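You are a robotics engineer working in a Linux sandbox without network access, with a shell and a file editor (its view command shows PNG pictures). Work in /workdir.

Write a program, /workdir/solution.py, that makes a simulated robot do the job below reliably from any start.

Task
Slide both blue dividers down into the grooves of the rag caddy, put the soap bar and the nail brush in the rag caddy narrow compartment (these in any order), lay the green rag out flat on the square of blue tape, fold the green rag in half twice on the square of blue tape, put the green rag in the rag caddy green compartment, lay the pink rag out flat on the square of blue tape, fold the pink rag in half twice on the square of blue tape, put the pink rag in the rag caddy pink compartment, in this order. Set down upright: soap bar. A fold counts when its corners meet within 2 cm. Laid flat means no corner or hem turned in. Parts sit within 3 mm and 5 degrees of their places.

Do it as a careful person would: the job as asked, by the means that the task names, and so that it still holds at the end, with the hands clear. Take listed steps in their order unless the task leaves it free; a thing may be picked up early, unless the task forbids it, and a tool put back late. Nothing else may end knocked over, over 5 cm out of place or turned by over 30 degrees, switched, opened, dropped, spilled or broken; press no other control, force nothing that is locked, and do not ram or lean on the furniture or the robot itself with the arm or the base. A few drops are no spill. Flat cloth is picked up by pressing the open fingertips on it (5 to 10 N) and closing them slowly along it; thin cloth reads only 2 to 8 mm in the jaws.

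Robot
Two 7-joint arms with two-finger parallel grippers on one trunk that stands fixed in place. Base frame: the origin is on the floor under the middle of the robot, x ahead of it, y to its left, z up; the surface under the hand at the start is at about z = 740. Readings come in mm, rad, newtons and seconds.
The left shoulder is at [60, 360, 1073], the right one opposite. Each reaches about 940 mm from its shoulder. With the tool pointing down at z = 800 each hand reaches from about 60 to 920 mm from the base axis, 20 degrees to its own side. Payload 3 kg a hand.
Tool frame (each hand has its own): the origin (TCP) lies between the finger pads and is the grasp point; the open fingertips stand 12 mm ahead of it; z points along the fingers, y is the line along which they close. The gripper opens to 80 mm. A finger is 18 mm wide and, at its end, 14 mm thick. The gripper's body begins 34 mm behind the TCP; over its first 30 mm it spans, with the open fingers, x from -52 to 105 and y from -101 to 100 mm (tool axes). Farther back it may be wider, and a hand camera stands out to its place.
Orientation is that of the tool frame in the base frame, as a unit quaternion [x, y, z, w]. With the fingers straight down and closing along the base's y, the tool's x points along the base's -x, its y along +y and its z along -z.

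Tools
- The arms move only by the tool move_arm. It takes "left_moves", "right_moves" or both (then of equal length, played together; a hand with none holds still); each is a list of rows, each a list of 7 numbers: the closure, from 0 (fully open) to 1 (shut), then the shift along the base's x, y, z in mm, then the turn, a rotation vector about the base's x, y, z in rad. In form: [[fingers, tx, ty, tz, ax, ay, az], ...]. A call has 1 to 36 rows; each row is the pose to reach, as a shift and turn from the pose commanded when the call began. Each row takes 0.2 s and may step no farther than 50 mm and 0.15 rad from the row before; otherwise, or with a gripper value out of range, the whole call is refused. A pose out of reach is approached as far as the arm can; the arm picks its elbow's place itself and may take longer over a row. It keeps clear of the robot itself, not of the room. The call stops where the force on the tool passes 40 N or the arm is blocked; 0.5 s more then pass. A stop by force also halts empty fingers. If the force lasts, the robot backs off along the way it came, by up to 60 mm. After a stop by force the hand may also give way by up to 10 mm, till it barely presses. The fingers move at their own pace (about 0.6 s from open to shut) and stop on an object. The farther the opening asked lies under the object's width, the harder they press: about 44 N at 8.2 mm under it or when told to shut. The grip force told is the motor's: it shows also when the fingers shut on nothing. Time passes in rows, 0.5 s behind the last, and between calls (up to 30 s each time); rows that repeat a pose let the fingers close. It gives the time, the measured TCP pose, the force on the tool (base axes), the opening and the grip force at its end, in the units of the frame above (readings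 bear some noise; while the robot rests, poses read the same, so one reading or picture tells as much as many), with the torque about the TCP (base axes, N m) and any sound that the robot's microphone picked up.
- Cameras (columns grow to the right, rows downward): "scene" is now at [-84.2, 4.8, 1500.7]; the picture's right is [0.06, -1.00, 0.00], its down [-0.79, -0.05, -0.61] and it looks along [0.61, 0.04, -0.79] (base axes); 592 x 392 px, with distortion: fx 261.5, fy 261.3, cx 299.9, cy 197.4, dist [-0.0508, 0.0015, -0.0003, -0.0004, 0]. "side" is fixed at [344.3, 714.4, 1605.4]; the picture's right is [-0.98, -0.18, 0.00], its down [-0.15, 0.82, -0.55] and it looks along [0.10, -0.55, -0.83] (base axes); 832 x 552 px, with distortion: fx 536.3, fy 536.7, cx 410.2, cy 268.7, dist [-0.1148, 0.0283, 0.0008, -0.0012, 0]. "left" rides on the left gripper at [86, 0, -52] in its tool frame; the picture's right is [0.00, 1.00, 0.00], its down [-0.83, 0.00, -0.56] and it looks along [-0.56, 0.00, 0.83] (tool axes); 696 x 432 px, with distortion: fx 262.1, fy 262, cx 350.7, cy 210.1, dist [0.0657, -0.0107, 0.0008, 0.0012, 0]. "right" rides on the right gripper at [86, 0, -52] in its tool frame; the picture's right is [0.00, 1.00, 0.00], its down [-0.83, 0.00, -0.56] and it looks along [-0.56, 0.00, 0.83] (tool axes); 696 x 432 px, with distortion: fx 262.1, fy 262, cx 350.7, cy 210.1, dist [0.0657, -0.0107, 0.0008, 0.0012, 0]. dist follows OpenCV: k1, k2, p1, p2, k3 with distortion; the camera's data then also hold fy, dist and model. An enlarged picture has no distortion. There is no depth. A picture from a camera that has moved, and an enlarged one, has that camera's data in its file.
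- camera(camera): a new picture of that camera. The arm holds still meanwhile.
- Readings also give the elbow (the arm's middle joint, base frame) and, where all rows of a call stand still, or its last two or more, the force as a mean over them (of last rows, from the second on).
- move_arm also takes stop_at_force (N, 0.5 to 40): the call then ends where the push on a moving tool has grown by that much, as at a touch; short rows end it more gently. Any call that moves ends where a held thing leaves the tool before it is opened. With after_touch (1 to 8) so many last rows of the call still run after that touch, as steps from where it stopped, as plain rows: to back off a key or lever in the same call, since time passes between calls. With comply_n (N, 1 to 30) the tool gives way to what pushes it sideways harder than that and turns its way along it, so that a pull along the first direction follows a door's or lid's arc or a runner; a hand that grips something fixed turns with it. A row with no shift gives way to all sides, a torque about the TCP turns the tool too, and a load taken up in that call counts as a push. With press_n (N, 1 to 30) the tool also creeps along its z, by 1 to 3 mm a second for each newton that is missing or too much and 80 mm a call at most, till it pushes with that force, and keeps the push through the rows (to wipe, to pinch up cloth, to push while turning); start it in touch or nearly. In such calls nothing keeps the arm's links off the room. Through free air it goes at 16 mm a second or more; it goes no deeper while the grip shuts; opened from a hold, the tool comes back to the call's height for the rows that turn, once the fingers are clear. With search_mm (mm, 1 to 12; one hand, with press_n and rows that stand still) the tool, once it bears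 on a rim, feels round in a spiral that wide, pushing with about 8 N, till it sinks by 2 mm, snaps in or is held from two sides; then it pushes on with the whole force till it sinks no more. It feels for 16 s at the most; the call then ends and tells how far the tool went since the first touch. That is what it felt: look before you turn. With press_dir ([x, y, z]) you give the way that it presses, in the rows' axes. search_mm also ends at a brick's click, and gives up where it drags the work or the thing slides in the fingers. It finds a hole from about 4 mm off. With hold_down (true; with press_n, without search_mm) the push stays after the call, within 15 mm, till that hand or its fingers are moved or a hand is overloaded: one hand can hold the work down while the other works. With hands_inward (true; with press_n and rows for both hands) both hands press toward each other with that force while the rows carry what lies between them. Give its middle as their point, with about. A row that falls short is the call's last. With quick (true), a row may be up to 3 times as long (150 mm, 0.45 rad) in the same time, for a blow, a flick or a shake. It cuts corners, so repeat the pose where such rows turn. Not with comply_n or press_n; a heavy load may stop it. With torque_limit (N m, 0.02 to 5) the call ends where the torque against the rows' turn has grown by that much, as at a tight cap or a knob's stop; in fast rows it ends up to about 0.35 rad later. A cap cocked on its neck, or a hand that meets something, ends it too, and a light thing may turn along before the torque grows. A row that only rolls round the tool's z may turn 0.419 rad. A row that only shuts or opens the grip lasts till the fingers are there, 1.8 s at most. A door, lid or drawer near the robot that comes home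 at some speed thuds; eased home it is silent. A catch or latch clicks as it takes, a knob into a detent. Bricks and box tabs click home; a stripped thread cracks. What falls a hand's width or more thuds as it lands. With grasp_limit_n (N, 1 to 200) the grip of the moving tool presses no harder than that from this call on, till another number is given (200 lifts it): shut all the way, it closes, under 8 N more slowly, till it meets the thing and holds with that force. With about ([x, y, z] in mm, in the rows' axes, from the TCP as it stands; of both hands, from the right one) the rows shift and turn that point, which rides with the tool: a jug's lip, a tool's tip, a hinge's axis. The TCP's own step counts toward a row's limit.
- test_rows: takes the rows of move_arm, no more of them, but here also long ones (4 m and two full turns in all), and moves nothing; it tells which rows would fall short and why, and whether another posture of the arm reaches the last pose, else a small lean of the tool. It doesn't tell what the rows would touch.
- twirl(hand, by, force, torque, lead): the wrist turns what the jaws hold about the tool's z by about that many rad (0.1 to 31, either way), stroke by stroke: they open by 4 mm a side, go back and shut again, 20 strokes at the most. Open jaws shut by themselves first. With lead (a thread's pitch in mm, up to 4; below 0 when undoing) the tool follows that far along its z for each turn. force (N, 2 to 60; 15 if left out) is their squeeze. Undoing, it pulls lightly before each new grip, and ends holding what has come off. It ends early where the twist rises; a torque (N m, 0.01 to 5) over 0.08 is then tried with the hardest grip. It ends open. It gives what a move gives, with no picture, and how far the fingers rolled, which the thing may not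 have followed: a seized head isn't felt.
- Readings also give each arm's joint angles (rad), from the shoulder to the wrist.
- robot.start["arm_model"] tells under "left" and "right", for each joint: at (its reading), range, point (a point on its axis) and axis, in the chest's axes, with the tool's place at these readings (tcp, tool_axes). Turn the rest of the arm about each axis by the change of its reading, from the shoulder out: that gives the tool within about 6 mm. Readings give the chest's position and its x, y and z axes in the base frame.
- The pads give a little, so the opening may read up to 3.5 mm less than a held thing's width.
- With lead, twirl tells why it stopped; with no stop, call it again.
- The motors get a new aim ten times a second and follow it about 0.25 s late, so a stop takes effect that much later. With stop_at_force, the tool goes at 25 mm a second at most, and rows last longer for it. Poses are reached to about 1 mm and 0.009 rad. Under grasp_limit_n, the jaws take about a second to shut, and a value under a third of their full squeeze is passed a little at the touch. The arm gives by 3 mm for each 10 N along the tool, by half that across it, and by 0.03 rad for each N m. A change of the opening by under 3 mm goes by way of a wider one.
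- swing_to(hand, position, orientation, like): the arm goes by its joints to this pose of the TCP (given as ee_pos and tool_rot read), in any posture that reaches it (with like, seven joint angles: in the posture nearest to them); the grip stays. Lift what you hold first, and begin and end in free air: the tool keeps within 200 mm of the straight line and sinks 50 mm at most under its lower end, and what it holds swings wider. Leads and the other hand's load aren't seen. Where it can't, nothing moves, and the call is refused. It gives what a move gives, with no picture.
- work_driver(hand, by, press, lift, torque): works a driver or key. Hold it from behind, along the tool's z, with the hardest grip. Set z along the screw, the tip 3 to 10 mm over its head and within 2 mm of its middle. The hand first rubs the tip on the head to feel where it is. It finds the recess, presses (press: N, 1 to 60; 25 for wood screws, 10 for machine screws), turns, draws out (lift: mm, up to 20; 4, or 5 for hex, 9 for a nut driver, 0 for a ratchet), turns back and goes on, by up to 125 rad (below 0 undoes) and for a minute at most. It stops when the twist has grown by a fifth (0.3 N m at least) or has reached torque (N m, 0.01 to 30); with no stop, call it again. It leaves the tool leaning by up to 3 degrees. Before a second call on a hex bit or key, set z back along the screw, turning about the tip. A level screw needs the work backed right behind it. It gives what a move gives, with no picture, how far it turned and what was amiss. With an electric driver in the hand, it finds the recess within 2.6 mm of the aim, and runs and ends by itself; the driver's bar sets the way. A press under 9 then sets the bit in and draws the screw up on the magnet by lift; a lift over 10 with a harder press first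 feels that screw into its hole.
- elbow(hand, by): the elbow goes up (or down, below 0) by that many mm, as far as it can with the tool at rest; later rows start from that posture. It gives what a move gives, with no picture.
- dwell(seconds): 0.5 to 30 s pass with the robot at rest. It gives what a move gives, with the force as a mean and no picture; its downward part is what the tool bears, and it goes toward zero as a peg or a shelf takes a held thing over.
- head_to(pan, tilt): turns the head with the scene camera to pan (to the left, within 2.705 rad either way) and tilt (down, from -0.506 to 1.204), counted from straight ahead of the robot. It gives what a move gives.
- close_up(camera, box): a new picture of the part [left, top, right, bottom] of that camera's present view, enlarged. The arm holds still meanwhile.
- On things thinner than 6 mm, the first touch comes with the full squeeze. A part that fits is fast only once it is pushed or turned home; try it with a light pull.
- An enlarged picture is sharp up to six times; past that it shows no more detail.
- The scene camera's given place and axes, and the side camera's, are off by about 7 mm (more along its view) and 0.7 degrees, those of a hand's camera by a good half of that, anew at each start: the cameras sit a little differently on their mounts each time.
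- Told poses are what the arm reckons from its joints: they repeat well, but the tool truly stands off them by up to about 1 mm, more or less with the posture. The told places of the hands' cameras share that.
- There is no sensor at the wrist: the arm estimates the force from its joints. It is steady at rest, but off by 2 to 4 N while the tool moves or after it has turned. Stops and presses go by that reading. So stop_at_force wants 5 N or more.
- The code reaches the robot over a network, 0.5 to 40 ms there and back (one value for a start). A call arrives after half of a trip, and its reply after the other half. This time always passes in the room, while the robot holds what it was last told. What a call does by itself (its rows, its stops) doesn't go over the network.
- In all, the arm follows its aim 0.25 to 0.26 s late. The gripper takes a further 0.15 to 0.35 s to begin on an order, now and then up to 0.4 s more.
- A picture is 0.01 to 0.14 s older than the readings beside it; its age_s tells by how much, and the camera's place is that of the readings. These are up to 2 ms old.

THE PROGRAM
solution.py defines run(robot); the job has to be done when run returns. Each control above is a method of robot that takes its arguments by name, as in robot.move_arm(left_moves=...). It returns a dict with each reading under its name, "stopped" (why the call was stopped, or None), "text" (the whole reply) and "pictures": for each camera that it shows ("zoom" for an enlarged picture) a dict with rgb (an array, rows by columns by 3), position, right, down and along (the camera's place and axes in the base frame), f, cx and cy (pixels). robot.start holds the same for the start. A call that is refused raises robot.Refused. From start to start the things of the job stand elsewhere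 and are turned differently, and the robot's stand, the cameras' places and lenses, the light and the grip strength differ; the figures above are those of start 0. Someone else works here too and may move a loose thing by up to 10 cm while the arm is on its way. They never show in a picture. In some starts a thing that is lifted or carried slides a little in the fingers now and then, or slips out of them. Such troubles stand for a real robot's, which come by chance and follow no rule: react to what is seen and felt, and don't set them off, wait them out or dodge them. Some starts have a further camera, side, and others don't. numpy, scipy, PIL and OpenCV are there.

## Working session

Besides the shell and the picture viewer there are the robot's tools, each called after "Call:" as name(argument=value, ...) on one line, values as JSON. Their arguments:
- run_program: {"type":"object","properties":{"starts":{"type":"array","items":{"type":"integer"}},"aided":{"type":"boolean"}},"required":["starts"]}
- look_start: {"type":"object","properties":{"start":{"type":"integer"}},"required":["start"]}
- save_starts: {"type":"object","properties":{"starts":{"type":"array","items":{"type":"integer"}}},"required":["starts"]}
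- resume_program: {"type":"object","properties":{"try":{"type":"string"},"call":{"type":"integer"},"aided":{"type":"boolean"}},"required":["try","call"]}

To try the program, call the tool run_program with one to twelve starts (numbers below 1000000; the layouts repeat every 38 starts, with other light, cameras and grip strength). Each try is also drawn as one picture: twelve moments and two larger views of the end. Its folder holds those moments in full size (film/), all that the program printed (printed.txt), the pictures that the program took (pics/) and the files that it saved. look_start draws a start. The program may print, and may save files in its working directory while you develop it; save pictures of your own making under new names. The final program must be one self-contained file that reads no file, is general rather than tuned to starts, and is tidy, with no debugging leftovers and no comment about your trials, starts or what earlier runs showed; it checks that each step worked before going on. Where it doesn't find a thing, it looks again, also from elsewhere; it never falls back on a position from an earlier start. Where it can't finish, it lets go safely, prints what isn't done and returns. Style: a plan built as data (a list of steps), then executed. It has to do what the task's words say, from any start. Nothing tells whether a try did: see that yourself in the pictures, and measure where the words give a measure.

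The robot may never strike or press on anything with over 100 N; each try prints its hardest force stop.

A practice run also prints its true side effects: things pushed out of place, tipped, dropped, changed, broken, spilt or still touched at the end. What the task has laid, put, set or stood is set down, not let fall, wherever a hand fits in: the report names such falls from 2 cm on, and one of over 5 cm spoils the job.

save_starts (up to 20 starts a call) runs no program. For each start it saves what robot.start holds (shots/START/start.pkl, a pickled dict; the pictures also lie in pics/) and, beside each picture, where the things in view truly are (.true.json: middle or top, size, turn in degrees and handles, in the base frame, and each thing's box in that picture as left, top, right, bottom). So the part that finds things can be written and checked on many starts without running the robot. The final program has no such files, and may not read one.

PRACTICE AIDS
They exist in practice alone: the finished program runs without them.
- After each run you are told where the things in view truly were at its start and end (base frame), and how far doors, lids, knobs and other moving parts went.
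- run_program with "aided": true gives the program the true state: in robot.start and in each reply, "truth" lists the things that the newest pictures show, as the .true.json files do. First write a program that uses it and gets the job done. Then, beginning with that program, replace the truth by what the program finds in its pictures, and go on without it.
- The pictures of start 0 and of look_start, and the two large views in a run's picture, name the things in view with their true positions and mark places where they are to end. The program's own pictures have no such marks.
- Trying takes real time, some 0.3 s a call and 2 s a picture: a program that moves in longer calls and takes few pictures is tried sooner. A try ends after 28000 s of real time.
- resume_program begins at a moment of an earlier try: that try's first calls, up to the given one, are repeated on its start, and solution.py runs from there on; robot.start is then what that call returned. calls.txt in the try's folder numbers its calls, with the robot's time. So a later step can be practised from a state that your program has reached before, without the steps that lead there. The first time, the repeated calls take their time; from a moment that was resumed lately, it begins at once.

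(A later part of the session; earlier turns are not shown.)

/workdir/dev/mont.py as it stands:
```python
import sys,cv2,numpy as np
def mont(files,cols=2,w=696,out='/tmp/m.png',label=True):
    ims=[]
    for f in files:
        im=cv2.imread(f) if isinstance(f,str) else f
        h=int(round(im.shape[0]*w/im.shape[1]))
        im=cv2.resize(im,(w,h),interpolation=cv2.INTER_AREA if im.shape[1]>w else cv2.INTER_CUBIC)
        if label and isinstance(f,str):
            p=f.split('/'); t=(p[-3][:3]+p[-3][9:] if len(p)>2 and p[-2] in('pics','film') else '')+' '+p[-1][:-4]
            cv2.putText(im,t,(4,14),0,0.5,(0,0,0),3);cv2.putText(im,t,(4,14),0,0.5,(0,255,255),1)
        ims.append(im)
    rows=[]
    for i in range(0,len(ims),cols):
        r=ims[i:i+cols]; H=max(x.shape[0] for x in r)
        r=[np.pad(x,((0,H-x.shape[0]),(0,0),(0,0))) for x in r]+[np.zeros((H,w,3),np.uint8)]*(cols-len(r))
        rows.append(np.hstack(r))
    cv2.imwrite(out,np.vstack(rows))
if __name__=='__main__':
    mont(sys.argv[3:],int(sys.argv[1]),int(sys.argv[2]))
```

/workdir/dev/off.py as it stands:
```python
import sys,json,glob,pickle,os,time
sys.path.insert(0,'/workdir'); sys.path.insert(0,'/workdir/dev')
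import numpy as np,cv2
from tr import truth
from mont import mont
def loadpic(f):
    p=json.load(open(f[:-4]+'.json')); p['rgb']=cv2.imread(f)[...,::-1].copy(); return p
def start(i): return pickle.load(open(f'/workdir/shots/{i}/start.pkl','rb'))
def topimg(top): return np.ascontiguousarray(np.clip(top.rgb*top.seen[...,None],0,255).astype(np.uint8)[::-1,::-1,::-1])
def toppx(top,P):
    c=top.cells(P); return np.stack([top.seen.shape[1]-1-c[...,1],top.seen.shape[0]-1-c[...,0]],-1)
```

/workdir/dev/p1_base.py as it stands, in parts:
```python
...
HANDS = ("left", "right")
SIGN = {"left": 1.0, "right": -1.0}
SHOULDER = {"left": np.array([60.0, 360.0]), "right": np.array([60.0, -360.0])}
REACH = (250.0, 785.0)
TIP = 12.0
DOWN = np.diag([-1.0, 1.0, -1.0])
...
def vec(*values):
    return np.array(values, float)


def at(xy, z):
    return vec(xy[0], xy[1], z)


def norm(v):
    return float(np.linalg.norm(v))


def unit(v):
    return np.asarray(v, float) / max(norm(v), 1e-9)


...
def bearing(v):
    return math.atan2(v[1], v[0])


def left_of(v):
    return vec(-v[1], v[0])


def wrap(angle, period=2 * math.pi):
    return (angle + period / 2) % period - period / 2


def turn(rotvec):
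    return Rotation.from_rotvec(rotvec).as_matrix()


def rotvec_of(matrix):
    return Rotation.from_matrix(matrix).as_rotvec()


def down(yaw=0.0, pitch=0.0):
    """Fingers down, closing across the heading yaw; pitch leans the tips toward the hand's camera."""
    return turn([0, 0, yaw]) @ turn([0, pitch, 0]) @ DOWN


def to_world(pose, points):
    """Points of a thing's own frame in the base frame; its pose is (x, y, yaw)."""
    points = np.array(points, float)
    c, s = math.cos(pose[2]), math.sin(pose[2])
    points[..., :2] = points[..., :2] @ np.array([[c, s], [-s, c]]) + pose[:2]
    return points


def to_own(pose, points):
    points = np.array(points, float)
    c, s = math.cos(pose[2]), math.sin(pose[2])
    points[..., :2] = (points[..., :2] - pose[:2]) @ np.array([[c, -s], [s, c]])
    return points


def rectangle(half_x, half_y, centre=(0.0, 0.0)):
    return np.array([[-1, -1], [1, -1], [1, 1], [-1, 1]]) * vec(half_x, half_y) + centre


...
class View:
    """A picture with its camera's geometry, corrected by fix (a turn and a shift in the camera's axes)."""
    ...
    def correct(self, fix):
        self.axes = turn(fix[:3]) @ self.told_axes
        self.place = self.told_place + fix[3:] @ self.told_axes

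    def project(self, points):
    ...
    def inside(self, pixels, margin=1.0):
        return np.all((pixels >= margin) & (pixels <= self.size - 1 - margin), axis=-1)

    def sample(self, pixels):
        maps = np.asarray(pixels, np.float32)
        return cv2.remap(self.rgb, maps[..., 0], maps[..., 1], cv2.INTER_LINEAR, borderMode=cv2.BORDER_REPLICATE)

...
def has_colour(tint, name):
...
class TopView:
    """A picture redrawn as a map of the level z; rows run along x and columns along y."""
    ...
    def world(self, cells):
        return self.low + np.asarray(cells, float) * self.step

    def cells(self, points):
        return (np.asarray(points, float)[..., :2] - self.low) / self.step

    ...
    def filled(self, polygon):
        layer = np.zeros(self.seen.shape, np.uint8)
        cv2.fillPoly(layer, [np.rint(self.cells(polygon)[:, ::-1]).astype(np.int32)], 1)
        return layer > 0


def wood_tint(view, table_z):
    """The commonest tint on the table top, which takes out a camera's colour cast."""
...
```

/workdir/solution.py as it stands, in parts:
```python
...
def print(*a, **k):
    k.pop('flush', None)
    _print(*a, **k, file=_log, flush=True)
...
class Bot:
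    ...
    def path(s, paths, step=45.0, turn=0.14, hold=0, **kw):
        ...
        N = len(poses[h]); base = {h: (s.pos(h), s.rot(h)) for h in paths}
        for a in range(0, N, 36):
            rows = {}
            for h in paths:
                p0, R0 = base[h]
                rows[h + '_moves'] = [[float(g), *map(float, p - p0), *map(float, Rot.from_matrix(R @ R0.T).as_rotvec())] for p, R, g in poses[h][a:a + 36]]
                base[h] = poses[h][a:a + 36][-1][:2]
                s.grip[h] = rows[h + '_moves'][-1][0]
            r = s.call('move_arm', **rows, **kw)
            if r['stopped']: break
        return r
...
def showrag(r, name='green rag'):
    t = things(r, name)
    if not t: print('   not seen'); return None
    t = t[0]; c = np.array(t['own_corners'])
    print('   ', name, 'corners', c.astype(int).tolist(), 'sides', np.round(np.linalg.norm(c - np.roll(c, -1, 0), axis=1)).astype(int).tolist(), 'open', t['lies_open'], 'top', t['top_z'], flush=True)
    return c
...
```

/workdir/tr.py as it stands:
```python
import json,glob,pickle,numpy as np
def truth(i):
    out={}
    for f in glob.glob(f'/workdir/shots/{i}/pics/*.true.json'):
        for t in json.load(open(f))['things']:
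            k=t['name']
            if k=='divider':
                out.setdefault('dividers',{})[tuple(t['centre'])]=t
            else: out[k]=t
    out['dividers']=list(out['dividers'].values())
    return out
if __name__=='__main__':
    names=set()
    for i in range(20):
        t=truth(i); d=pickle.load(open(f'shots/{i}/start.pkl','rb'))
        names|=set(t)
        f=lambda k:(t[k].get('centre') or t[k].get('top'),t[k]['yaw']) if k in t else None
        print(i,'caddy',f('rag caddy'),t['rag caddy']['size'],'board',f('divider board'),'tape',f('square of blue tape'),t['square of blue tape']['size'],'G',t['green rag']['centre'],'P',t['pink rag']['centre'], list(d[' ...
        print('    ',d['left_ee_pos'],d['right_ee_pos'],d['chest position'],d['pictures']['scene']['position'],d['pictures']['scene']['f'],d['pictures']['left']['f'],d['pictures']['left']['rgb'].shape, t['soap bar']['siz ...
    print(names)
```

View /tmp/m.png

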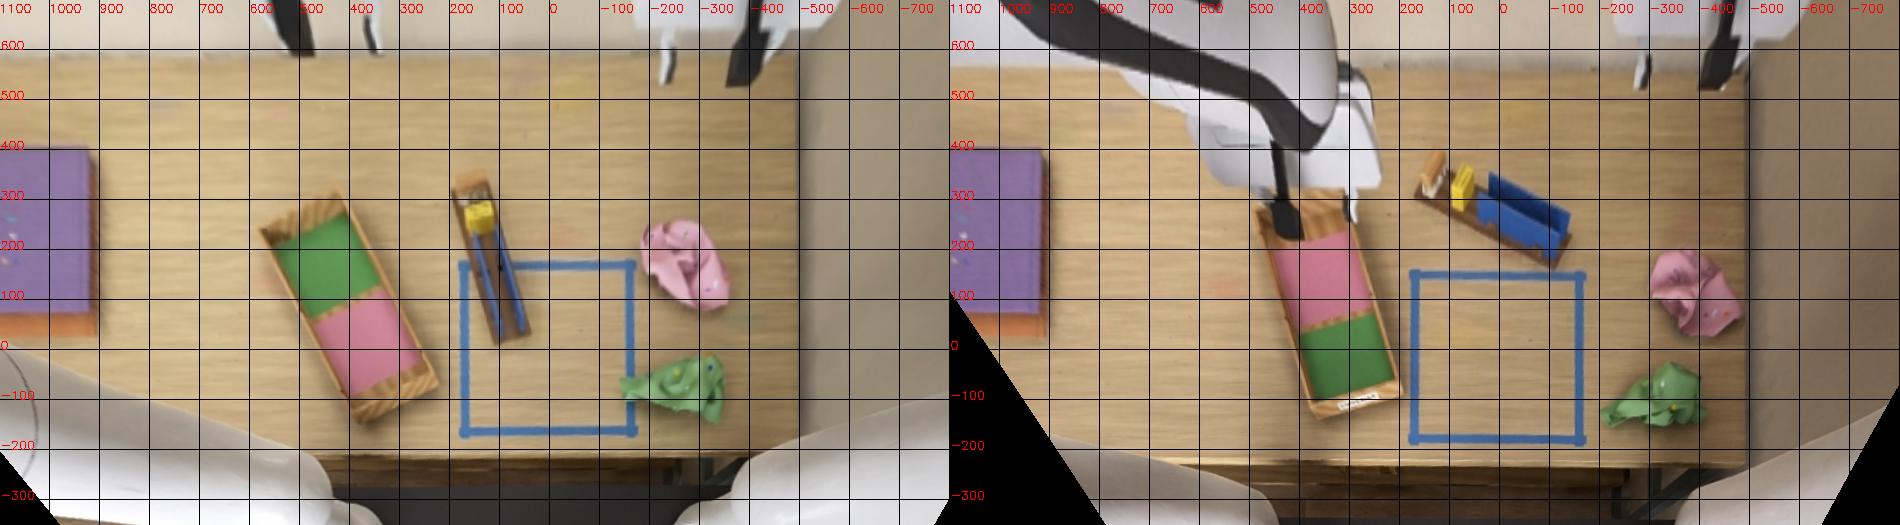

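```bash
cd /workdir/dev
cat > p2_rig.py <<'E'


# ---------------------------------------------------------------- the robot


class Aim:
    """A waypoint of one hand; what is left out stays as it is. pace is the longest step of a row."""

    def __init__(self, place=None, yaw=None, pitch=None, roll=None, gap=None, pace=48.0, rows=1):
        place = [None] * 3 if place is None else list(place)
        self.values = place + [yaw, pitch, roll, gap]
        self.pace, self.rows = pace, rows

    def after(self, before):
        return np.array([b if v is None else v for v, b in zip(self.values, before)], float)


def attitude(state):
    return down(state[3], state[4]) if not state[5] else (
        turn([0, 0, state[3]]) @ turn([0, state[4], 0]) @ turn([state[5], 0, 0]) @ DOWN)


class Rig:
    """The arms and cameras, in absolute poses: place, yaw, pitch, roll and the gap between the fingers."""

    def __init__(self, robot):
        self.robot = robot
        self.reading = robot.start
        self.table = 740.0
        self.yaw = {hand: 0.0 for hand in HANDS}
        self.gap = {hand: self.width(hand) for hand in HANDS}
        self.gap = {h: 0.0 if robot.start[h + "_grip_force"] > 3 else g for h, g in self.gap.items()}  #D
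        self.fix = {camera: np.zeros(6) for camera in HANDS + ("scene",)}
        self.wood = {}
        self.wide = {}
        for camera in self.fix:
            if camera not in robot.start["pictures"]: continue  #D
            self.wide[camera] = View(robot.start["pictures"][camera], camera, self.fix[camera])
            self.wood[camera] = self.wide[camera].wood = wood_tint(self.wide[camera], self.table)

    def place(self, hand):
        return np.array(self.reading[hand + "_ee_pos"], float)

    def axes(self, hand):
        return Rotation.from_quat(self.reading[hand + "_tool_rot"]).as_matrix()

    def force(self, hand):
        return np.array(self.reading[hand + "_contact_force"], float)

    def width(self, hand):
        return float(self.reading[hand + "_width"])

    def state(self, hand):
        yaw, pitch, roll = Rotation.from_matrix(self.axes(hand) @ DOWN).as_euler("ZYX")
        self.yaw[hand] += wrap(yaw - self.yaw[hand])
        return np.r_[self.place(hand), self.yaw[hand], pitch, roll, self.gap[hand]]

    def call(self, control, **arguments):
        reply = getattr(self.robot, control)(**arguments)
        if "left_ee_pos" in reply:
            self.reading = reply
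        dbg_reply(self, control, reply)  #D
        return reply

    def move(self, paths, rest=0, **options):
        """Takes each hand in paths through its list of aims, in step. Returns why it stopped, or None."""
        tracks = {hand: [self.state(hand)] for hand in paths}
        for index in range(max(len(path) for path in paths.values())):
            aims = {hand: path[index] if index < len(path) else Aim() for hand, path in paths.items()}
            ends = {hand: aim.after(tracks[hand][-1]) for hand, aim in aims.items()}
            count = 1
            for hand, aim in aims.items():
                change = ends[hand] - tracks[hand][-1]
                count = max(count, aim.rows, math.ceil(norm(change[:3]) / aim.pace), math.ceil(
                    (norm(change[3:5]) + abs(change[5])) / 0.14))
            for hand in paths:
                tracks[hand] += list(np.linspace(tracks[hand][-1], ends[hand], count + 1)[1:])
        for track in tracks.values():
            track += [track[-1]] * rest
        for first in range(0, len(next(iter(tracks.values()))) - 1, 36):
            rows = {}
            for hand, track in tracks.items():
                origin, part = track[first], track[first + 1:first + 37]
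                rows[hand + "_moves"] = [
                    [float(np.clip(1 - s[6] / 80, 0, 1)), *(s[:3] - origin[:3]).tolist(),
                     *rotvec_of(attitude(s) @ attitude(origin).T).tolist()] for s in part]
                self.yaw[hand], self.gap[hand] = part[-1][3], part[-1][6]
            stopped = self.call("move_arm", **rows, **options)["stopped"]
            if stopped:
                return stopped
        return None

    def go(self, hand, *aims, **options):
        return self.move({hand: list(aims)}, **options)

    def look(self, camera):
        picture = self.call("camera", camera=camera)["pictures"][camera]
        self.wide[camera] = View(picture, camera, self.fix[camera], self.wood[camera])
        return self.wide[camera]

    def zoom(self, camera, points):
        """A close-up that takes in the points. A hand's camera must have had a look from its present pose."""
        wide = self.wide[camera]
        wide.correct(self.fix[camera])
        pixels = wide.project(points).reshape(-1, 2)
        low, high = pixels.min(axis=0), pixels.max(axis=0)
        half = wide.size / 2 * np.clip(np.max((high - low + 4) / wide.size), 1 / 6, 1)
        middle = np.clip((low + high) / 2, half, wide.size - half)
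        box = [int(v) for v in np.r_[np.floor(middle - half), np.floor(middle + half)]]
        picture = self.call("close_up", camera=camera, box=box)["pictures"]["zoom"]
        return View(picture, camera, self.fix[camera], self.wood[camera])


def reach_of(hand, xy):
    return norm(np.asarray(xy)[:2] - SHOULDER[hand])


def reaches(hand, xy, margin=0.0):
    return REACH[0] + margin <= reach_of(hand, xy) <= REACH[1] - margin


def wrist_strain(hand, xy, yaw):
    """How far the last joint stands from the middle of its range, which spans 2.86 rad either way."""
    return abs(yaw - bearing(np.asarray(xy)[:2] - SHOULDER[hand]) + SIGN[hand] * math.pi / 4)


def easy_yaw(hand, xy, yaw, period=math.pi):
    """Of the yaws that are the same but for the period, the one that suits the wrist best."""
    best = bearing(np.asarray(xy)[:2] - SHOULDER[hand]) - SIGN[hand] * (0.4 if period < 4 else math.pi / 4)
    return best + wrap(yaw - best, period)
E
cat > p3_fit.py <<'E'


# ---------------------------------------------------------------- fitting known shapes to pictures

TAPE_OUTER, TAPE_INNER = 175.0, 157.0


def find_edges(view, points, outward, span, accept):
    """Looks across an edge at each point for the step between two colours that accept approves of.

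    outward is the direction across the edge. Returns the rows that were found, their pixels and normals."""
    pixels = view.project(points)
    across = view.project(points + outward) - pixels
    along = view.project(points + np.cross(outward, [0, 0, 1.0])) - pixels
    normal = np.stack([along[:, 1], -along[:, 0]], -1) / np.linalg.norm(along, axis=1, keepdims=True)
    scale = np.sum(normal * across, axis=1, keepdims=True)
    normal *= np.sign(scale)
    side = 3.0
    reach = np.maximum(np.abs(scale) * span, 1.0)
    offsets = np.arange(-np.ceil(reach.max() + side), np.ceil(reach.max() + side) + 0.1, 0.5)
    track = pixels[:, None] + offsets[None, :, None] * normal[:, None]
    tangent = np.stack([-normal[:, 1], normal[:, 0]], -1)[:, None]
    profile = sum(view.sample(track + k * tangent) for k in (-1.5, -0.5, 0.5, 1.5)) / 4
    slope = np.linalg.norm(ndimage.gaussian_filter1d(np.sqrt(profile + 4), 1.6, axis=1, order=1), axis=2)
    shift = int(2 * side)
    tint = view.tint(profile)
    good = accept(np.roll(tint, shift, axis=1), np.roll(tint, -shift, axis=1))
    good &= (np.abs(offsets) <= reach) & view.inside(track, 4)
    good &= (slope >= np.roll(slope, 1, axis=1)) & (slope > np.roll(slope, -1, axis=1))
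    best = np.argmax(slope * good, axis=1)
    rows = np.nonzero(good.any(axis=1) & ((points - view.place) @ view.axes[2] > 30))[0]
    before, peak, after = (slope[rows, best[rows] + k] for k in (-1, 0, 1))
    offset = offsets[best[rows]] + 0.25 * (before - after) / np.minimum(before - 2 * peak + after, -1e-6)
    return rows, pixels[rows] + offset[:, None] * normal[rows], normal[rows]


def is_wood(tint):
    return (tint[..., 0] > -0.15) & (tint[..., 0] < 0.4) & (tint[..., 1] < 0.17) & (tint[..., 1] > -0.45)


def step_from(colour):
    return lambda inner, outer: has_colour(inner, colour) & is_wood(outer)


def outline_marks(half_x, half_y, z, centre=(0.0, 0.0), trim=8.0, spacing=5.0, facing=1.0):
    """Points along a level rectangle's sides, with the outward direction at each."""
    corners = rectangle(half_x, half_y, centre)
    points, normals = [], []
    for a, b in zip(corners, np.roll(corners, -1, axis=0)):
        for s in np.arange(trim, norm(b - a) - trim + 0.1, spacing):
            points.append(at(a + s * unit(b - a), z))
            normals.append(at(-facing * left_of(unit(b - a)), 0))
    return np.array(points), np.array(normals)


TAPE_MARKS = [(*outline_marks(TAPE_OUTER, TAPE_OUTER, 0.2, trim=28, spacing=7), step_from("blue")),
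              (*outline_marks(TAPE_INNER, TAPE_INNER, 0.2, trim=10, spacing=7, facing=-1), step_from("blue"))]


def sight(view, marks, pose, table, span):
    """Where the view shows the marks of a thing that stands at about the pose."""
    found = []
    for points, normals, accept in marks:
        rows, pixels, across = find_edges(view, to_world(pose, points) + vec(0, 0, table),
                                          to_world(vec(0, 0, pose[2]), normals), span, accept)
        found.append((points[rows], pixels, across))
    return [np.concatenate(part) for part in zip(*found)]


def misses(view, sighting, pose, table):
    points, pixels, across = sighting
    return np.sum((view.project(to_world(pose, points) + vec(0, 0, table)) - pixels) * across, axis=1)


def match_pose(top, layers, yaws):
    """The pose at which templates fit best. layers holds (map, function of own-frame points giving weights)."""
    half = int(260 / top.step)
    offsets = np.arange(-half, half + 1) * top.step
    grid = np.stack(np.meshgrid(offsets, offsets, indexing="ij"), -1)
    best = (-np.inf, None)
    for yaw in yaws:
        own = to_own(vec(0, 0, yaw), grid)
        score, full = 0.0, 0.0
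        for layer, template in layers:
            weights = template(own).astype(np.float32)
            score = score + cv2.filter2D(layer.astype(np.float32), -1, weights, borderType=cv2.BORDER_CONSTANT)
            full += weights.clip(0).sum()
        cell = np.unravel_index(np.argmax(score), score.shape)
        if score[cell] / full > best[0]:
            best = (float(score[cell] / full), np.r_[top.world(cell), yaw])
    return best


def in_box(own, half_x, half_y, centre=(0.0, 0.0)):
    return (np.abs(own[..., 0] - centre[0]) <= half_x) & (np.abs(own[..., 1] - centre[1]) <= half_y)


def spot_square(view, table):
    top = TopView(view, (100, -600), (1000, 600), table, 4.0)
    ring = lambda own: in_box(own, TAPE_OUTER, TAPE_OUTER) & ~in_box(own, TAPE_INNER, TAPE_INNER)
    blue = (top.tint[..., 0] < -0.18) & (top.tint[..., 1] > 0.38) & top.seen
    score, pose = match_pose(top, [(blue, ring)], np.radians(np.arange(-44, 46, 2)))
    return pose if score > 0.25 else None
E
cat > dbg.py <<'E'


import time, pickle
_log = open('log.txt', 'w')
_T0 = time.time()
_G = {'n': 0, 'truth': {}, 'clock': 0, 'calls': 0}
np.set_printoptions(precision=1, suppress=True, linewidth=200)
def log(*a):
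    print(f"[{_G['clock']:.0f}s c{_G['calls']} r{time.time()-_T0:.0f}]", *a, file=_log, flush=True)
def dbg_reply(rig, control, reply):
    _G['calls'] += 1
    _G['clock'] = reply.get('clock', _G['clock'])
    if reply.get('stopped'): log('   STOP', control, reply['stopped'][:150])
    extra = [l for l in reply['text'].split('\n') if control == 'move_arm' and not l.startswith(('clock', 'left_', 'right_', 'chest', 'head', 'left joints', 'right joints', 'stopped'))]
    if extra: log('   TEXT', ' | '.join(extra)[:300])
    dbg_truth(reply)
def dbg_truth(reply):
    if reply.get('truth'):
        _G['truth'].pop('dividers', None) if any(t['name'] == 'divider' for t in reply['truth']) else None
        for t in reply['truth']:
            if t['name'] == 'divider': _G['truth'].setdefault('dividers', []).append(t)
            else: _G['truth'][t['name']] = t
def say(rig, tag, *hands):
    log(tag, *[f"| {h[0]} p{rig.place(h)} y{math.degrees(rig.state(h)[3]):.1f} F{rig.force(h)} w{rig.width(h)} g{rig.reading[h+'_grip_force']}" for h in hands or HANDS])
def true_rag(colour):
    t = _G['truth'].get(colour + ' rag')
    if not t: return None
    c = np.array(t['own_corners'])
    log('      TRUE', colour, c.astype(int).tolist(), 'sides', np.round(np.linalg.norm(c - np.roll(c, -1, 0), axis=1)).astype(int).tolist(), 'open', t['lies_open'], 'top', t['top_z'])
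    return c
def dbg_top(top, tag, lines=(), dots=(), colour=None):
    im = np.ascontiguousarray(np.clip(top.rgb * top.seen[..., None], 0, 255).astype(np.uint8)[::-1, ::-1, ::-1])
    def px(P):
        c = top.cells(np.array(P)); return np.rint(np.stack([top.seen.shape[1] - 1 - c[..., 1], top.seen.shape[0] - 1 - c[..., 0]], -1)).astype(np.int32)
    for l in lines: cv2.polylines(im, [px(l)], True, (255, 255, 255), 1)
    for d in dots: cv2.circle(im, tuple(px(d).tolist()), 4, (0, 0, 255), -1)
    t = _G['truth'].get(str(colour) + ' rag')
    for i, c in enumerate(t['own_corners'] if t else []):
        cv2.circle(im, tuple(px(c).tolist()), 3, (0, 0, 0), 1); cv2.putText(im, str(i), tuple((px(c) + 4).tolist()), 0, 0.45, (0, 0, 0))
    _G['n'] += 1
    cv2.putText(im, f"{_G['n']} {tag}", (4, im.shape[0] - 6), 0, 0.6, (0, 255, 255), 2)
    cv2.imwrite(f"d{_G['n']:02d}_{tag.split()[0]}.jpg", im)
E
cat > build.py <<'E'
import sys,re
final='--final' in sys.argv
files=[a for a in sys.argv[1:] if not a.startswith('--')]
s=''.join(open('/workdir/dev/'+f).read() for f in files)
if final: s=''.join(l for l in s.splitlines(True) if not l.rstrip().endswith('#D'))
open('/workdir/solution.py','w').write(s)
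compile(s,'solution.py','exec')
print(len(s.splitlines()),'lines')
E
python3 - <<'E'
from off import *
exec(open('p1_base.py').read()+open('p3_fit.py').read())
np.set_printoptions(precision=2,suppress=True)
for i in range(0,20,2):
    d=start(i); t=truth(i); T=vec(*t['square of blue tape']['top'])
    v=View(d['pictures']['scene'],'scene',np.zeros(6)); v.wood=wood_tint(v,740)
    t0=time.time(); p=spot_square(v,740); out=[i,p-np.r_[T[:2],0],round(time.time()-t0,2)]
    for cam in ('left','right'):
        v=View(d['pictures'][cam],cam,np.zeros(6)); v.wood=wood_tint(v,740)
        pose=np.r_[T[:2],0]
        s=[sight(v,[m],pose,740,8) for m in TAPE_MARKS]
        out.append([len(x[0]) for x in s])
        if min(out[-1])>20:
            def res(x):
                return np.r_[misses(v,(s[0][0]*[1+x[3]/175,1+x[3]/175,1],)+tuple(s[0][1:]),pose+x[:3]*[1,1,.01],740),misses(v,(s[1][0]*[1+x[4]/157,1+x[4]/157,1],)+tuple(s[1][1:]),pose+x[:3]*[1,1,.01],740)]
            r=optimize.least_squares(res,np.zeros(5),loss='soft_l1',f_scale=0.3); out+=[r.x,np.median(np.abs(r.fun)).round(2)]
    print(*out)
E
```

```text
0 [4. 4. 0.] 0.23 [22, 23] [ 1.22 -2.24 -0.57 -3.55 -3.33] 0.06 [81, 70] [0.29 1.06 0.13 0.95 1.9 ] 0.09
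2 [-12.  12.   0.] 0.21 [45, 55] [-2.73  0.79 -0.21  0.14  0.82] 0.1 [82, 88] [ 0.35  2.9  -0.1  -1.34 -0.58] 0.13
4 [ 16. -14.   0.] 0.25 [0, 0] [63, 70] [ 27.22 -38.09   0.16 -33.1  -32.65] 0.08
6 [ 0. 14.  0.] 0.45 [26, 35] [-1.3   1.27  0.78 -2.69 -2.13] 0.13 [77, 81] [ 3.79 -1.27 -0.2  -2.45 -1.54] 0.09
8 [10.  2.  0.] 0.32 [68, 68] [ 0.46 -1.12 -0.01 -0.06  0.17] 0.06 [64, 64] [ 7.55 -5.53 -0.64 -8.71 -8.3 ] 0.06
10 [-10.  -4.   0.] 0.28 [54, 54] [ 4.87 -3.76  0.31 -8.01 -6.92] 0.11 [57, 54] [-62.36  59.96   0.09  62.4   63.11] 0.08
12 [-18.   4.   0.] 0.27 [93, 97] [-3.86 -5.68  0.13  0.97  1.23] 0.13 [46, 43] [ 12.64 -24.11   0.22 -15.7  -15.03] 0.07
14 [ 4. 12.  0.] 0.38 [43, 37] [ 42.56  39.17   0.95 -40.6  -40.39] 0.07 [55, 58] [ 4.19 -9.46 -0.5  -4.82 -4.32] 0.06
16 [-14.  -8.   0.] 0.25 [63, 62] [ 83.    84.2    1.07 -82.86 -82.05] 0.08 [70, 74] [ 2.    6.92 -0.87  1.98  2.09] 0.07
18 [ 4. 18.  0.] 0.27 [78, 84] [ 5.13 -5.54  0.24 -0.11  0.35] 0.08 [70, 76] [-2.68  1.03  0.12 -0.14  0.13] 0.06
```

```bash
cd /workdir/dev; cat > p4_cal.py <<'E'


def calibrate(rig, views, square):
    """Finds the square's pose together with how each camera truly sits on its mount."""
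    cameras = sorted({view.camera for view in views})
    spread = np.concatenate([np.repeat([0.012, 7.0] if c == "scene" else [0.007, 4.0], 3) for c in cameras])
    guess = np.r_[square, np.concatenate([rig.fix[c] for c in cameras])]

    def apply(x):
        for view in views:
            view.correct(x[3:].reshape(-1, 6)[cameras.index(view.camera)])

    for span in (14.0, 4.0):
        apply(guess)
        sightings = [sight(view, TAPE_MARKS, guess[:3], rig.table, span) for view in views]

        def residuals(x):
            apply(x)
            parts = [misses(v, s, x[:3], rig.table) for v, s in zip(views, sightings)]
            return np.concatenate(parts + [x[3:] / spread])

        fit = optimize.least_squares(residuals, guess, loss="soft_l1", f_scale=0.7, x_scale=np.r_[1, 1, 0.005, spread / 4])
        guess = fit.x
    log('calib', guess[:2], round(math.degrees(guess[2]), 2), 'n', [len(s[0]) for s in sightings], 'med', np.median(np.abs(fit.fun)).round(3), *[(c, np.degrees(f[:3]).round(2).tolist(), f[3:].round(1).tolist()) for c, f in zip(cameras, guess[3:].reshape(-1, 6))])  #D
    for camera, fix in zip(cameras, guess[3:].reshape(-1, 6)):
        rig.fix[camera] = fix
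    return guess[:3]
E
cat > e4.py <<'E'


RAG = 260.0
def park_aim(rig, hand):
    return Aim((560, SIGN[hand] * 300, rig.table + 390), yaw=0, pitch=0, roll=0)

def setup(rig):
    T = spot_square(rig.wide['scene'], rig.table)
    views = []
    for dx, dy, dz, yaw in ((-110, 150, 300, -0.3), (0, 170, 260, -1.57), (130, 170, 220, -2.6)):
        rig.move({h: [Aim((max(T[0] + dx, 340), T[1] + SIGN[h] * dy, rig.table + dz), yaw=SIGN[h] * yaw, gap=80)] for h in HANDS}, rest=1)
        views += [rig.look(h) for h in HANDS]
    rig.move({h: [park_aim(rig, h)] for h in HANDS})
    rig.look('scene')
    scene = rig.zoom('scene', to_world(T, np.c_[rectangle(200, 200), np.full(4, rig.table)]))
    T = calibrate(rig, views + [scene], T)
    return T

class Outline:
    def __init__(self, top, mask):
        self.top, self.mask = top, mask
        contour = max(cv2.findContours(mask.astype(np.uint8), cv2.RETR_EXTERNAL, cv2.CHAIN_APPROX_NONE)[0], key=len)
        pts = top.world(ndimage.gaussian_filter1d(contour[:, 0, ::-1].astype(float), 1.0, axis=0, mode='wrap'))
        if cv2.contourArea(pts.astype(np.float32), True) < 0: pts = pts[::-1]
        closed = np.r_[pts, pts[:1]]
        s = np.r_[0, np.cumsum(np.linalg.norm(np.diff(closed, axis=0), axis=1))]
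        t = np.arange(0, s[-1], 2.0)
        self.points = np.stack([np.interp(t, s, closed[:, k]) for k in (0, 1)], -1)
        self.body = top.grid[mask]
        self.area = mask.sum() * top.step ** 2
        self.centre = self.body.mean(axis=0)
    def inward(self, p, radius=40):
        near = self.body[np.linalg.norm(self.body - p, axis=1) < radius]
        return unit(near.mean(axis=0) - p)
    def walk(self, i, mm):
        return self.points[(i + int(round(mm / 2))) % len(self.points)]

def see_rag(rig, T, colour, low=(-240, -500), high=(330, 260)):
    low, high = T[:2] + low, T[:2] + high
    view = rig.zoom('scene', np.c_[rectangle(*(high - low) / 2, (high + low) / 2), np.full(4, rig.table)])
    top = TopView(view, low, high, rig.table + 2, 1.25)
    mask = top.mask(colour)
    C = _G['truth']['rag caddy']
    mask &= ~top.filled(to_world(vec(*C['centre'][:2], math.radians(C['yaw'])), rectangle(100, 210)))
    mask = ndimage.binary_opening(mask, iterations=1)
    lab, n = ndimage.label(mask)
    mask = ndimage.binary_fill_holes(lab == 1 + np.argmax(np.bincount(lab.ravel())[1:]))
    true_rag(colour)
    return Outline(top, mask)

def pinch(rig, grips, gap=32, z=0.5):
    h0 = rig.table + TIP
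    rig.move({h: [Aim(at(p, max(h0 + 90, min(rig.place(h)[2], h0 + 150))), yaw=y, pitch=0, gap=gap), Aim(at(p, h0 + 15))] for h, (p, y) in grips.items()})
    rig.move({h: [Aim(at(p, h0 + z), yaw=y, pace=8)] for h, (p, y) in grips.items()})
    say(rig, 'down', *grips)
    rig.move({h: [Aim(gap=0)] for h in grips})
    say(rig, 'pinched', *grips)

def release(rig, hands, gap=32):
    rig.move({h: [Aim(gap=gap)] for h in hands})
    rig.move({h: [Aim((None, None, rig.table + 70), pace=30), park_aim(rig, h)] for h in hands})

def one_hand_lay(rig, T):
    x = T[0] - 40
    p = rig.place('right')
    rig.go('right', Aim(at((p[:2] + (x, T[1] + 150)) / 2, rig.table + 250)), Aim((x, T[1] + 170, rig.table + 410), yaw=math.pi / 2), Aim(rows=2),
           Aim((x, T[1] - 220, rig.table + 30)), Aim((x, T[1] - 240, rig.table + 18)))
    say(rig, 'laid', 'right')

def two_hand_lay(rig, T, span, direction, length, end):
    z = rig.table
    mid = (rig.place('left') + rig.place('right')) / 2
    x0 = end - direction * (length * 1.12 + 20)
    paths = {}
    for h in HANDS:
        y = T[1] + SIGN[h] * span / 2
        p = rig.place(h)
        paths[h] = [Aim(at(p, z + 60)), Aim((x0, y, z + length + 35), yaw=-SIGN[h] * math.pi / 2), Aim(rows=3), Aim((end - direction * 15, y, z + 25), pace=40), Aim((end, y, z + TIP + 3), pace=10)]
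    rig.move(paths)
    say(rig, 'laid2')

def run(robot):
    dbg_truth(robot.start)
    rig = Rig(robot)
    T = setup(rig)
    log('true tape', _G['truth']['square of blue tape']['top'])
    colour = 'green'
    for k in range(2):
        o = see_rag(rig, T, colour)
        ok = np.array([reaches('right', p, 10) and p[1] > T[1] - 390 for p in o.points])
        score = np.linalg.norm(o.points - (o.centre if k == 0 else rig_head), axis=1) * ok
        tip = o.points[np.argmax(score)]
        d = o.inward(tip); g = tip + 17 * d
        dbg_top(o.top, f'tip{k} {o.area / RAG ** 2:.2f}', [o.points], [g], colour)
        pinch(rig, {'right': (g, easy_yaw('right', g, bearing(d)))}, gap=40)
        one_hand_lay(rig, T)
        rig_head = rig.place('right')[:2]
        if k == 0: release(rig, ['right'])
    o = see_rag(rig, T, colour)
    dist = np.linalg.norm(o.points - rig_head, axis=1)
    i = int(np.argmax(dist)); best = None
    for sg in (1, -1):
        s = 0
        while s < 130 and norm(o.walk(i, sg * s) - rig_head) > dist[i] - 75: s += 2
        if best is None or s > best[0]: best = (s, o.walk(i, sg * s))
    p = best[1] + 14 * o.inward(best[1], 30)
    dbg_top(o.top, f'hem {best[0]} {dist[i]:.0f} {o.area / RAG ** 2:.2f}', [o.points], [p], colour)
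    pinch(rig, {'left': (p, easy_yaw('left', p, bearing(rig_head - p), 2 * math.pi))})
    two_hand_lay(rig, T, norm(p - rig_head), -1, 240, T[0] - 110)
    release(rig, HANDS)
    o = see_rag(rig, T, colour)
    dbg_top(o.top, f'trap {o.area / RAG ** 2:.2f}', [o.points], [], colour)
E
python3 build.py p1_base.py p2_rig.py p3_fit.py p4_cal.py dbg.py e4.py
```

```text
614 lines
```

Call:
run_program(starts=[12,13,7,1], aided=true)

```text
start 12: the program ran to its end; ended at 66 s after 32 calls; force stops 0; side effects: none; picture: runs/005_start12/film.png
truly, at the start (base frame, mm): rag caddy middle [577.0, 291.0, 760.0], turned -73.0 degrees; divider middle [764.0, -98.0, 769.0], turned 63.0 degrees; divider middle [725.0, -78.0, 769.0], turned 63.0 degrees; soap bar middle [805.0, 30.0, 764.0], turned 153.0 degrees; rag caddy narrow compartment top [743.0, 341.0, 746.0], turned -73.0 degrees; nail brush middle [834.0, 87.0, 764.0], turned 153.0 degrees; green rag middle [403.0, -366.0, 758.0], its own corners [[357.0, -450.0, 742.0], [389.0, -370.0, 741.0], [381.0, -243.0, 741.0], [408.0, -431.0, 773.0]], 25% lying open; square of blue tape top [490.0, -40.0, 740.0], turned -90.0 degrees; rag caddy green compartment top [473.0, 259.0, 746.0], turned -73.0 degrees; pink rag middle [617.0, -429.0, 758.0], its own corners [[653.0, -455.0, 741.0], [631.0, -344.0, 741.0], [637.0, -381.0, 743.0], [562.0, -499.0, 741.0]], 27% lying open; rag caddy pink compartment top [639.0, 310.0, 746.0], turned -73.0 degrees; divider board middle [774.0, -30.0, 750.0], turned 63.0 degrees
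truly, at the end (base frame, mm): rag caddy middle [577.0, 291.0, 760.0], turned -73.0 degrees; divider middle [764.0, -98.0, 769.0], turned 63.0 degrees; divider middle [725.0, -78.0, 769.0], turned 63.0 degrees; soap bar middle [805.0, 30.0, 764.0], turned 153.0 degrees; rag caddy narrow compartment top [743.0, 341.0, 746.0], turned -73.0 degrees; nail brush middle [834.0, 87.0, 764.0], turned 153.0 degrees; green rag middle [507.0, -133.0, 748.0], its own corners [[438.0, -87.0, 745.0], [530.0, -161.0, 749.0], [636.0, -59.0, 749.0], [601.0, -73.0, 743.0]], 39% lying open; square of blue tape top [490.0, -40.0, 740.0], turned -90.0 degrees; rag caddy green compartment top [473.0, 259.0, 746.0], turned -73.0 degrees; pink rag middle [617.0, -429.0, 758.0], its own corners [[653.0, -455.0, 741.0], [631.0, -344.0, 741.0], [637.0, -381.0, 743.0], [562.0, -499.0, 741.0]], 27% lying open; rag caddy pink compartment top [639.0, 310.0, 746.0], turned -73.0 degrees

start 13: the program ran to its end; ended at 48 s after 32 calls; force stops 0; side effects: none; picture: runs/005_start13/film.png
truly, at the start (base frame, mm): rag caddy middle [612.0, 223.0, 760.0], turned 75.0 degrees; divider middle [828.0, -83.0, 769.0], turned -94.0 degrees; divider middle [872.0, -86.0, 769.0], turned -94.0 degrees; soap bar middle [841.0, -217.0, 764.0], turned -4.0 degrees; rag caddy narrow compartment top [444.0, 267.0, 746.0], turned 75.0 degrees; nail brush middle [837.0, -281.0, 764.0], turned -4.0 degrees; green rag middle [351.0, -393.0, 757.0], its own corners [[315.0, -489.0, 741.0], [326.0, -415.0, 741.0], [320.0, -277.0, 741.0], [331.0, -465.0, 761.0]], 26% lying open; square of blue tape top [440.0, -90.0, 740.0], turned -90.0 degrees; rag caddy green compartment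 top [717.0, 196.0, 746.0], turned 75.0 degrees; pink rag middle [541.0, -398.0, 758.0], its own corners [[589.0, -446.0, 741.0], [600.0, -308.0, 748.0], [562.0, -336.0, 756.0], [459.0, -473.0, 741.0]], 36% lying open; rag caddy pink compartment top [549.0, 240.0, 746.0], turned 75.0 degrees
truly, at the end (base frame, mm): rag caddy middle [612.0, 223.0, 760.0], turned 75.0 degrees; divider middle [828.0, -83.0, 769.0], turned -94.0 degrees; divider middle [872.0, -86.0, 769.0], turned -94.0 degrees; soap bar middle [841.0, -217.0, 764.0], turned -4.0 degrees; rag caddy narrow compartment top [444.0, 267.0, 746.0], turned 75.0 degrees; nail brush middle [837.0, -281.0, 764.0], turned -4.0 degrees; green rag middle [351.0, -393.0, 757.0], its own corners [[315.0, -489.0, 741.0], [326.0, -415.0, 741.0], [320.0, -277.0, 741.0], [331.0, -465.0, 761.0]], 26% lying open; square of blue tape top [440.0, -90.0, 740.0], turned -90.0 degrees; rag caddy green compartment top [717.0, 196.0, 746.0], turned 75.0 degrees; pink rag middle [541.0, -398.0, 758.0], its own corners [[589.0, -446.0, 741.0], [600.0, -308.0, 748.0], [562.0, -336.0, 756.0], [459.0, -473.0, 741.0]], 36% lying open; rag caddy pink compartment top [549.0, 240.0, 746.0], turned 75.0 degrees

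start 7: the program ran to its end; ended at 70 s after 32 calls; force stops 0; side effects: none; picture: runs/005_start7/film.png
truly, at the start (base frame, mm): rag caddy middle [426.0, 270.0, 760.0], turned 16.0 degrees; divider middle [817.0, 86.0, 769.0], turned -137.0 degrees; divider middle [847.0, 54.0, 769.0], turned -137.0 degrees; soap bar middle [734.0, -20.0, 764.0], turned -47.0 degrees; rag caddy narrow compartment top [378.0, 437.0, 746.0], turned 16.0 degrees; nail brush middle [688.0, -64.0, 764.0], turned -47.0 degrees; green rag middle [342.0, -401.0, 758.0], its own corners [[287.0, -483.0, 742.0], [326.0, -406.0, 741.0], [331.0, -285.0, 741.0], [345.0, -462.0, 762.0]], 25% lying open; square of blue tape top [440.0, -90.0, 740.0], turned -90.0 degrees; rag caddy green compartment top [456.0, 165.0, 746.0], turned 16.0 degrees; pink rag middle [551.0, -442.0, 756.0], its own corners [[591.0, -467.0, 741.0], [577.0, -343.0, 742.0], [569.0, -385.0, 743.0], [483.0, -537.0, 741.0]], 36% lying open; rag caddy pink compartment top [408.0, 332.0, 746.0], turned 16.0 degrees; divider board middle [784.0, 26.0, 750.0], turned -137.0 degrees
truly, at the end (base frame, mm): rag caddy middle [426.0, 270.0, 760.0], turned 16.0 degrees; divider middle [817.0, 86.0, 769.0], turned -137.0 degrees; divider middle [847.0, 54.0, 769.0], turned -137.0 degrees; soap bar middle [734.0, -20.0, 764.0], turned -47.0 degrees; rag caddy narrow compartment top [378.0, 437.0, 746.0], turned 16.0 degrees; nail brush middle [688.0, -64.0, 764.0], turned -47.0 degrees; green rag middle [469.0, -211.0, 752.0], its own corners [[370.0, -172.0, 741.0], [445.0, -224.0, 741.0], [566.0, -194.0, 741.0], [582.0, -167.0, 749.0]], 36% lying open; square of blue tape top [440.0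, -90.0, 740.0], turned -90.0 degrees; rag caddy green compartment top [456.0, 165.0, 746.0], turned 16.0 degrees; pink rag middle [551.0, -442.0, 756.0], its own corners [[591.0, -467.0, 741.0], [577.0, -343.0, 742.0], [569.0, -385.0, 743.0], [483.0, -537.0, 741.0]], 36% lying open; rag caddy pink compartment top [408.0, 332.0, 746.0], turned 16.0 degrees

start 1: the program ran to its end; ended at 66 s after 32 calls; force stops 0; side effects: none; picture: runs/005_start1/film.png
truly, at the start (base frame, mm): rag caddy middle [593.0, 296.0, 760.0], turned -100.0 degrees; divider middle [679.0, 12.0, 769.0], turned -19.0 degrees; divider middle [693.0, 54.0, 769.0], turned -19.0 degrees; soap bar middle [812.0, -11.0, 764.0], turned 71.0 degrees; rag caddy narrow compartment top [764.0, 264.0, 746.0], turned -100.0 degrees; nail brush middle [872.0, -32.0, 764.0], turned 71.0 degrees; green rag middle [420.0, -421.0, 760.0], its own corners [[368.0, -492.0, 744.0], [411.0, -423.0, 741.0], [407.0, -301.0, 741.0], [412.0, -487.0, 762.0]], 24% lying open; square of blue tape top [490.0, -40.0, 740.0], turned -90.0 degrees; rag caddy green compartment top [486.0, 316.0, 746.0], turned -100.0 degrees; pink rag middle [674.0, -333.0, 758.0], its own corners [[708.0, -378.0, 743.0], [728.0, -243.0, 744.0], [705.0, -269.0, 744.0], [608.0, -415.0, 741.0]], 30% lying open; rag caddy pink compartment top [657.0, 284.0, 746.0], turned -100.0 degrees; divider board middle [747.0, 12.0, 750.0], turned -19.0 degrees
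truly, at the end (base frame, mm): rag caddy middle [593.0, 296.0, 760.0], turned -100.0 degrees; divider middle [679.0, 12.0, 769.0], turned -19.0 degrees; divider middle [693.0, 54.0, 769.0], turned -19.0 degrees; soap bar middle [812.0, -11.0, 764.0], turned 71.0 degrees; rag caddy narrow compartment top [764.0, 264.0, 746.0], turned -100.0 degrees; nail brush middle [872.0, -32.0, 764.0], turned 71.0 degrees; green rag middle [435.0, -36.0, 745.0], its own corners [[360.0, -189.0, 742.0], [522.0, -51.0, 741.0], [422.0, 149.0, 744.0], [519.0, -6.0, 741.0]], 53% lying open; square of blue tape top [490.0, -40.0, 740.0], turned -90.0 degrees; rag caddy green compartment top [486.0, 316.0, 746.0], turned -100.0 degrees; pink rag middle [674.0, -333.0, 758.0], its own corners [[708.0, -378.0, 743.0], [728.0, -243.0, 744.0], [705.0, -269.0, 744.0], [608.0, -415.0, 741.0]], 30% lying open; rag caddy pink compartment top [657.0, 284.0, 746.0], turned -100.0 degrees
```

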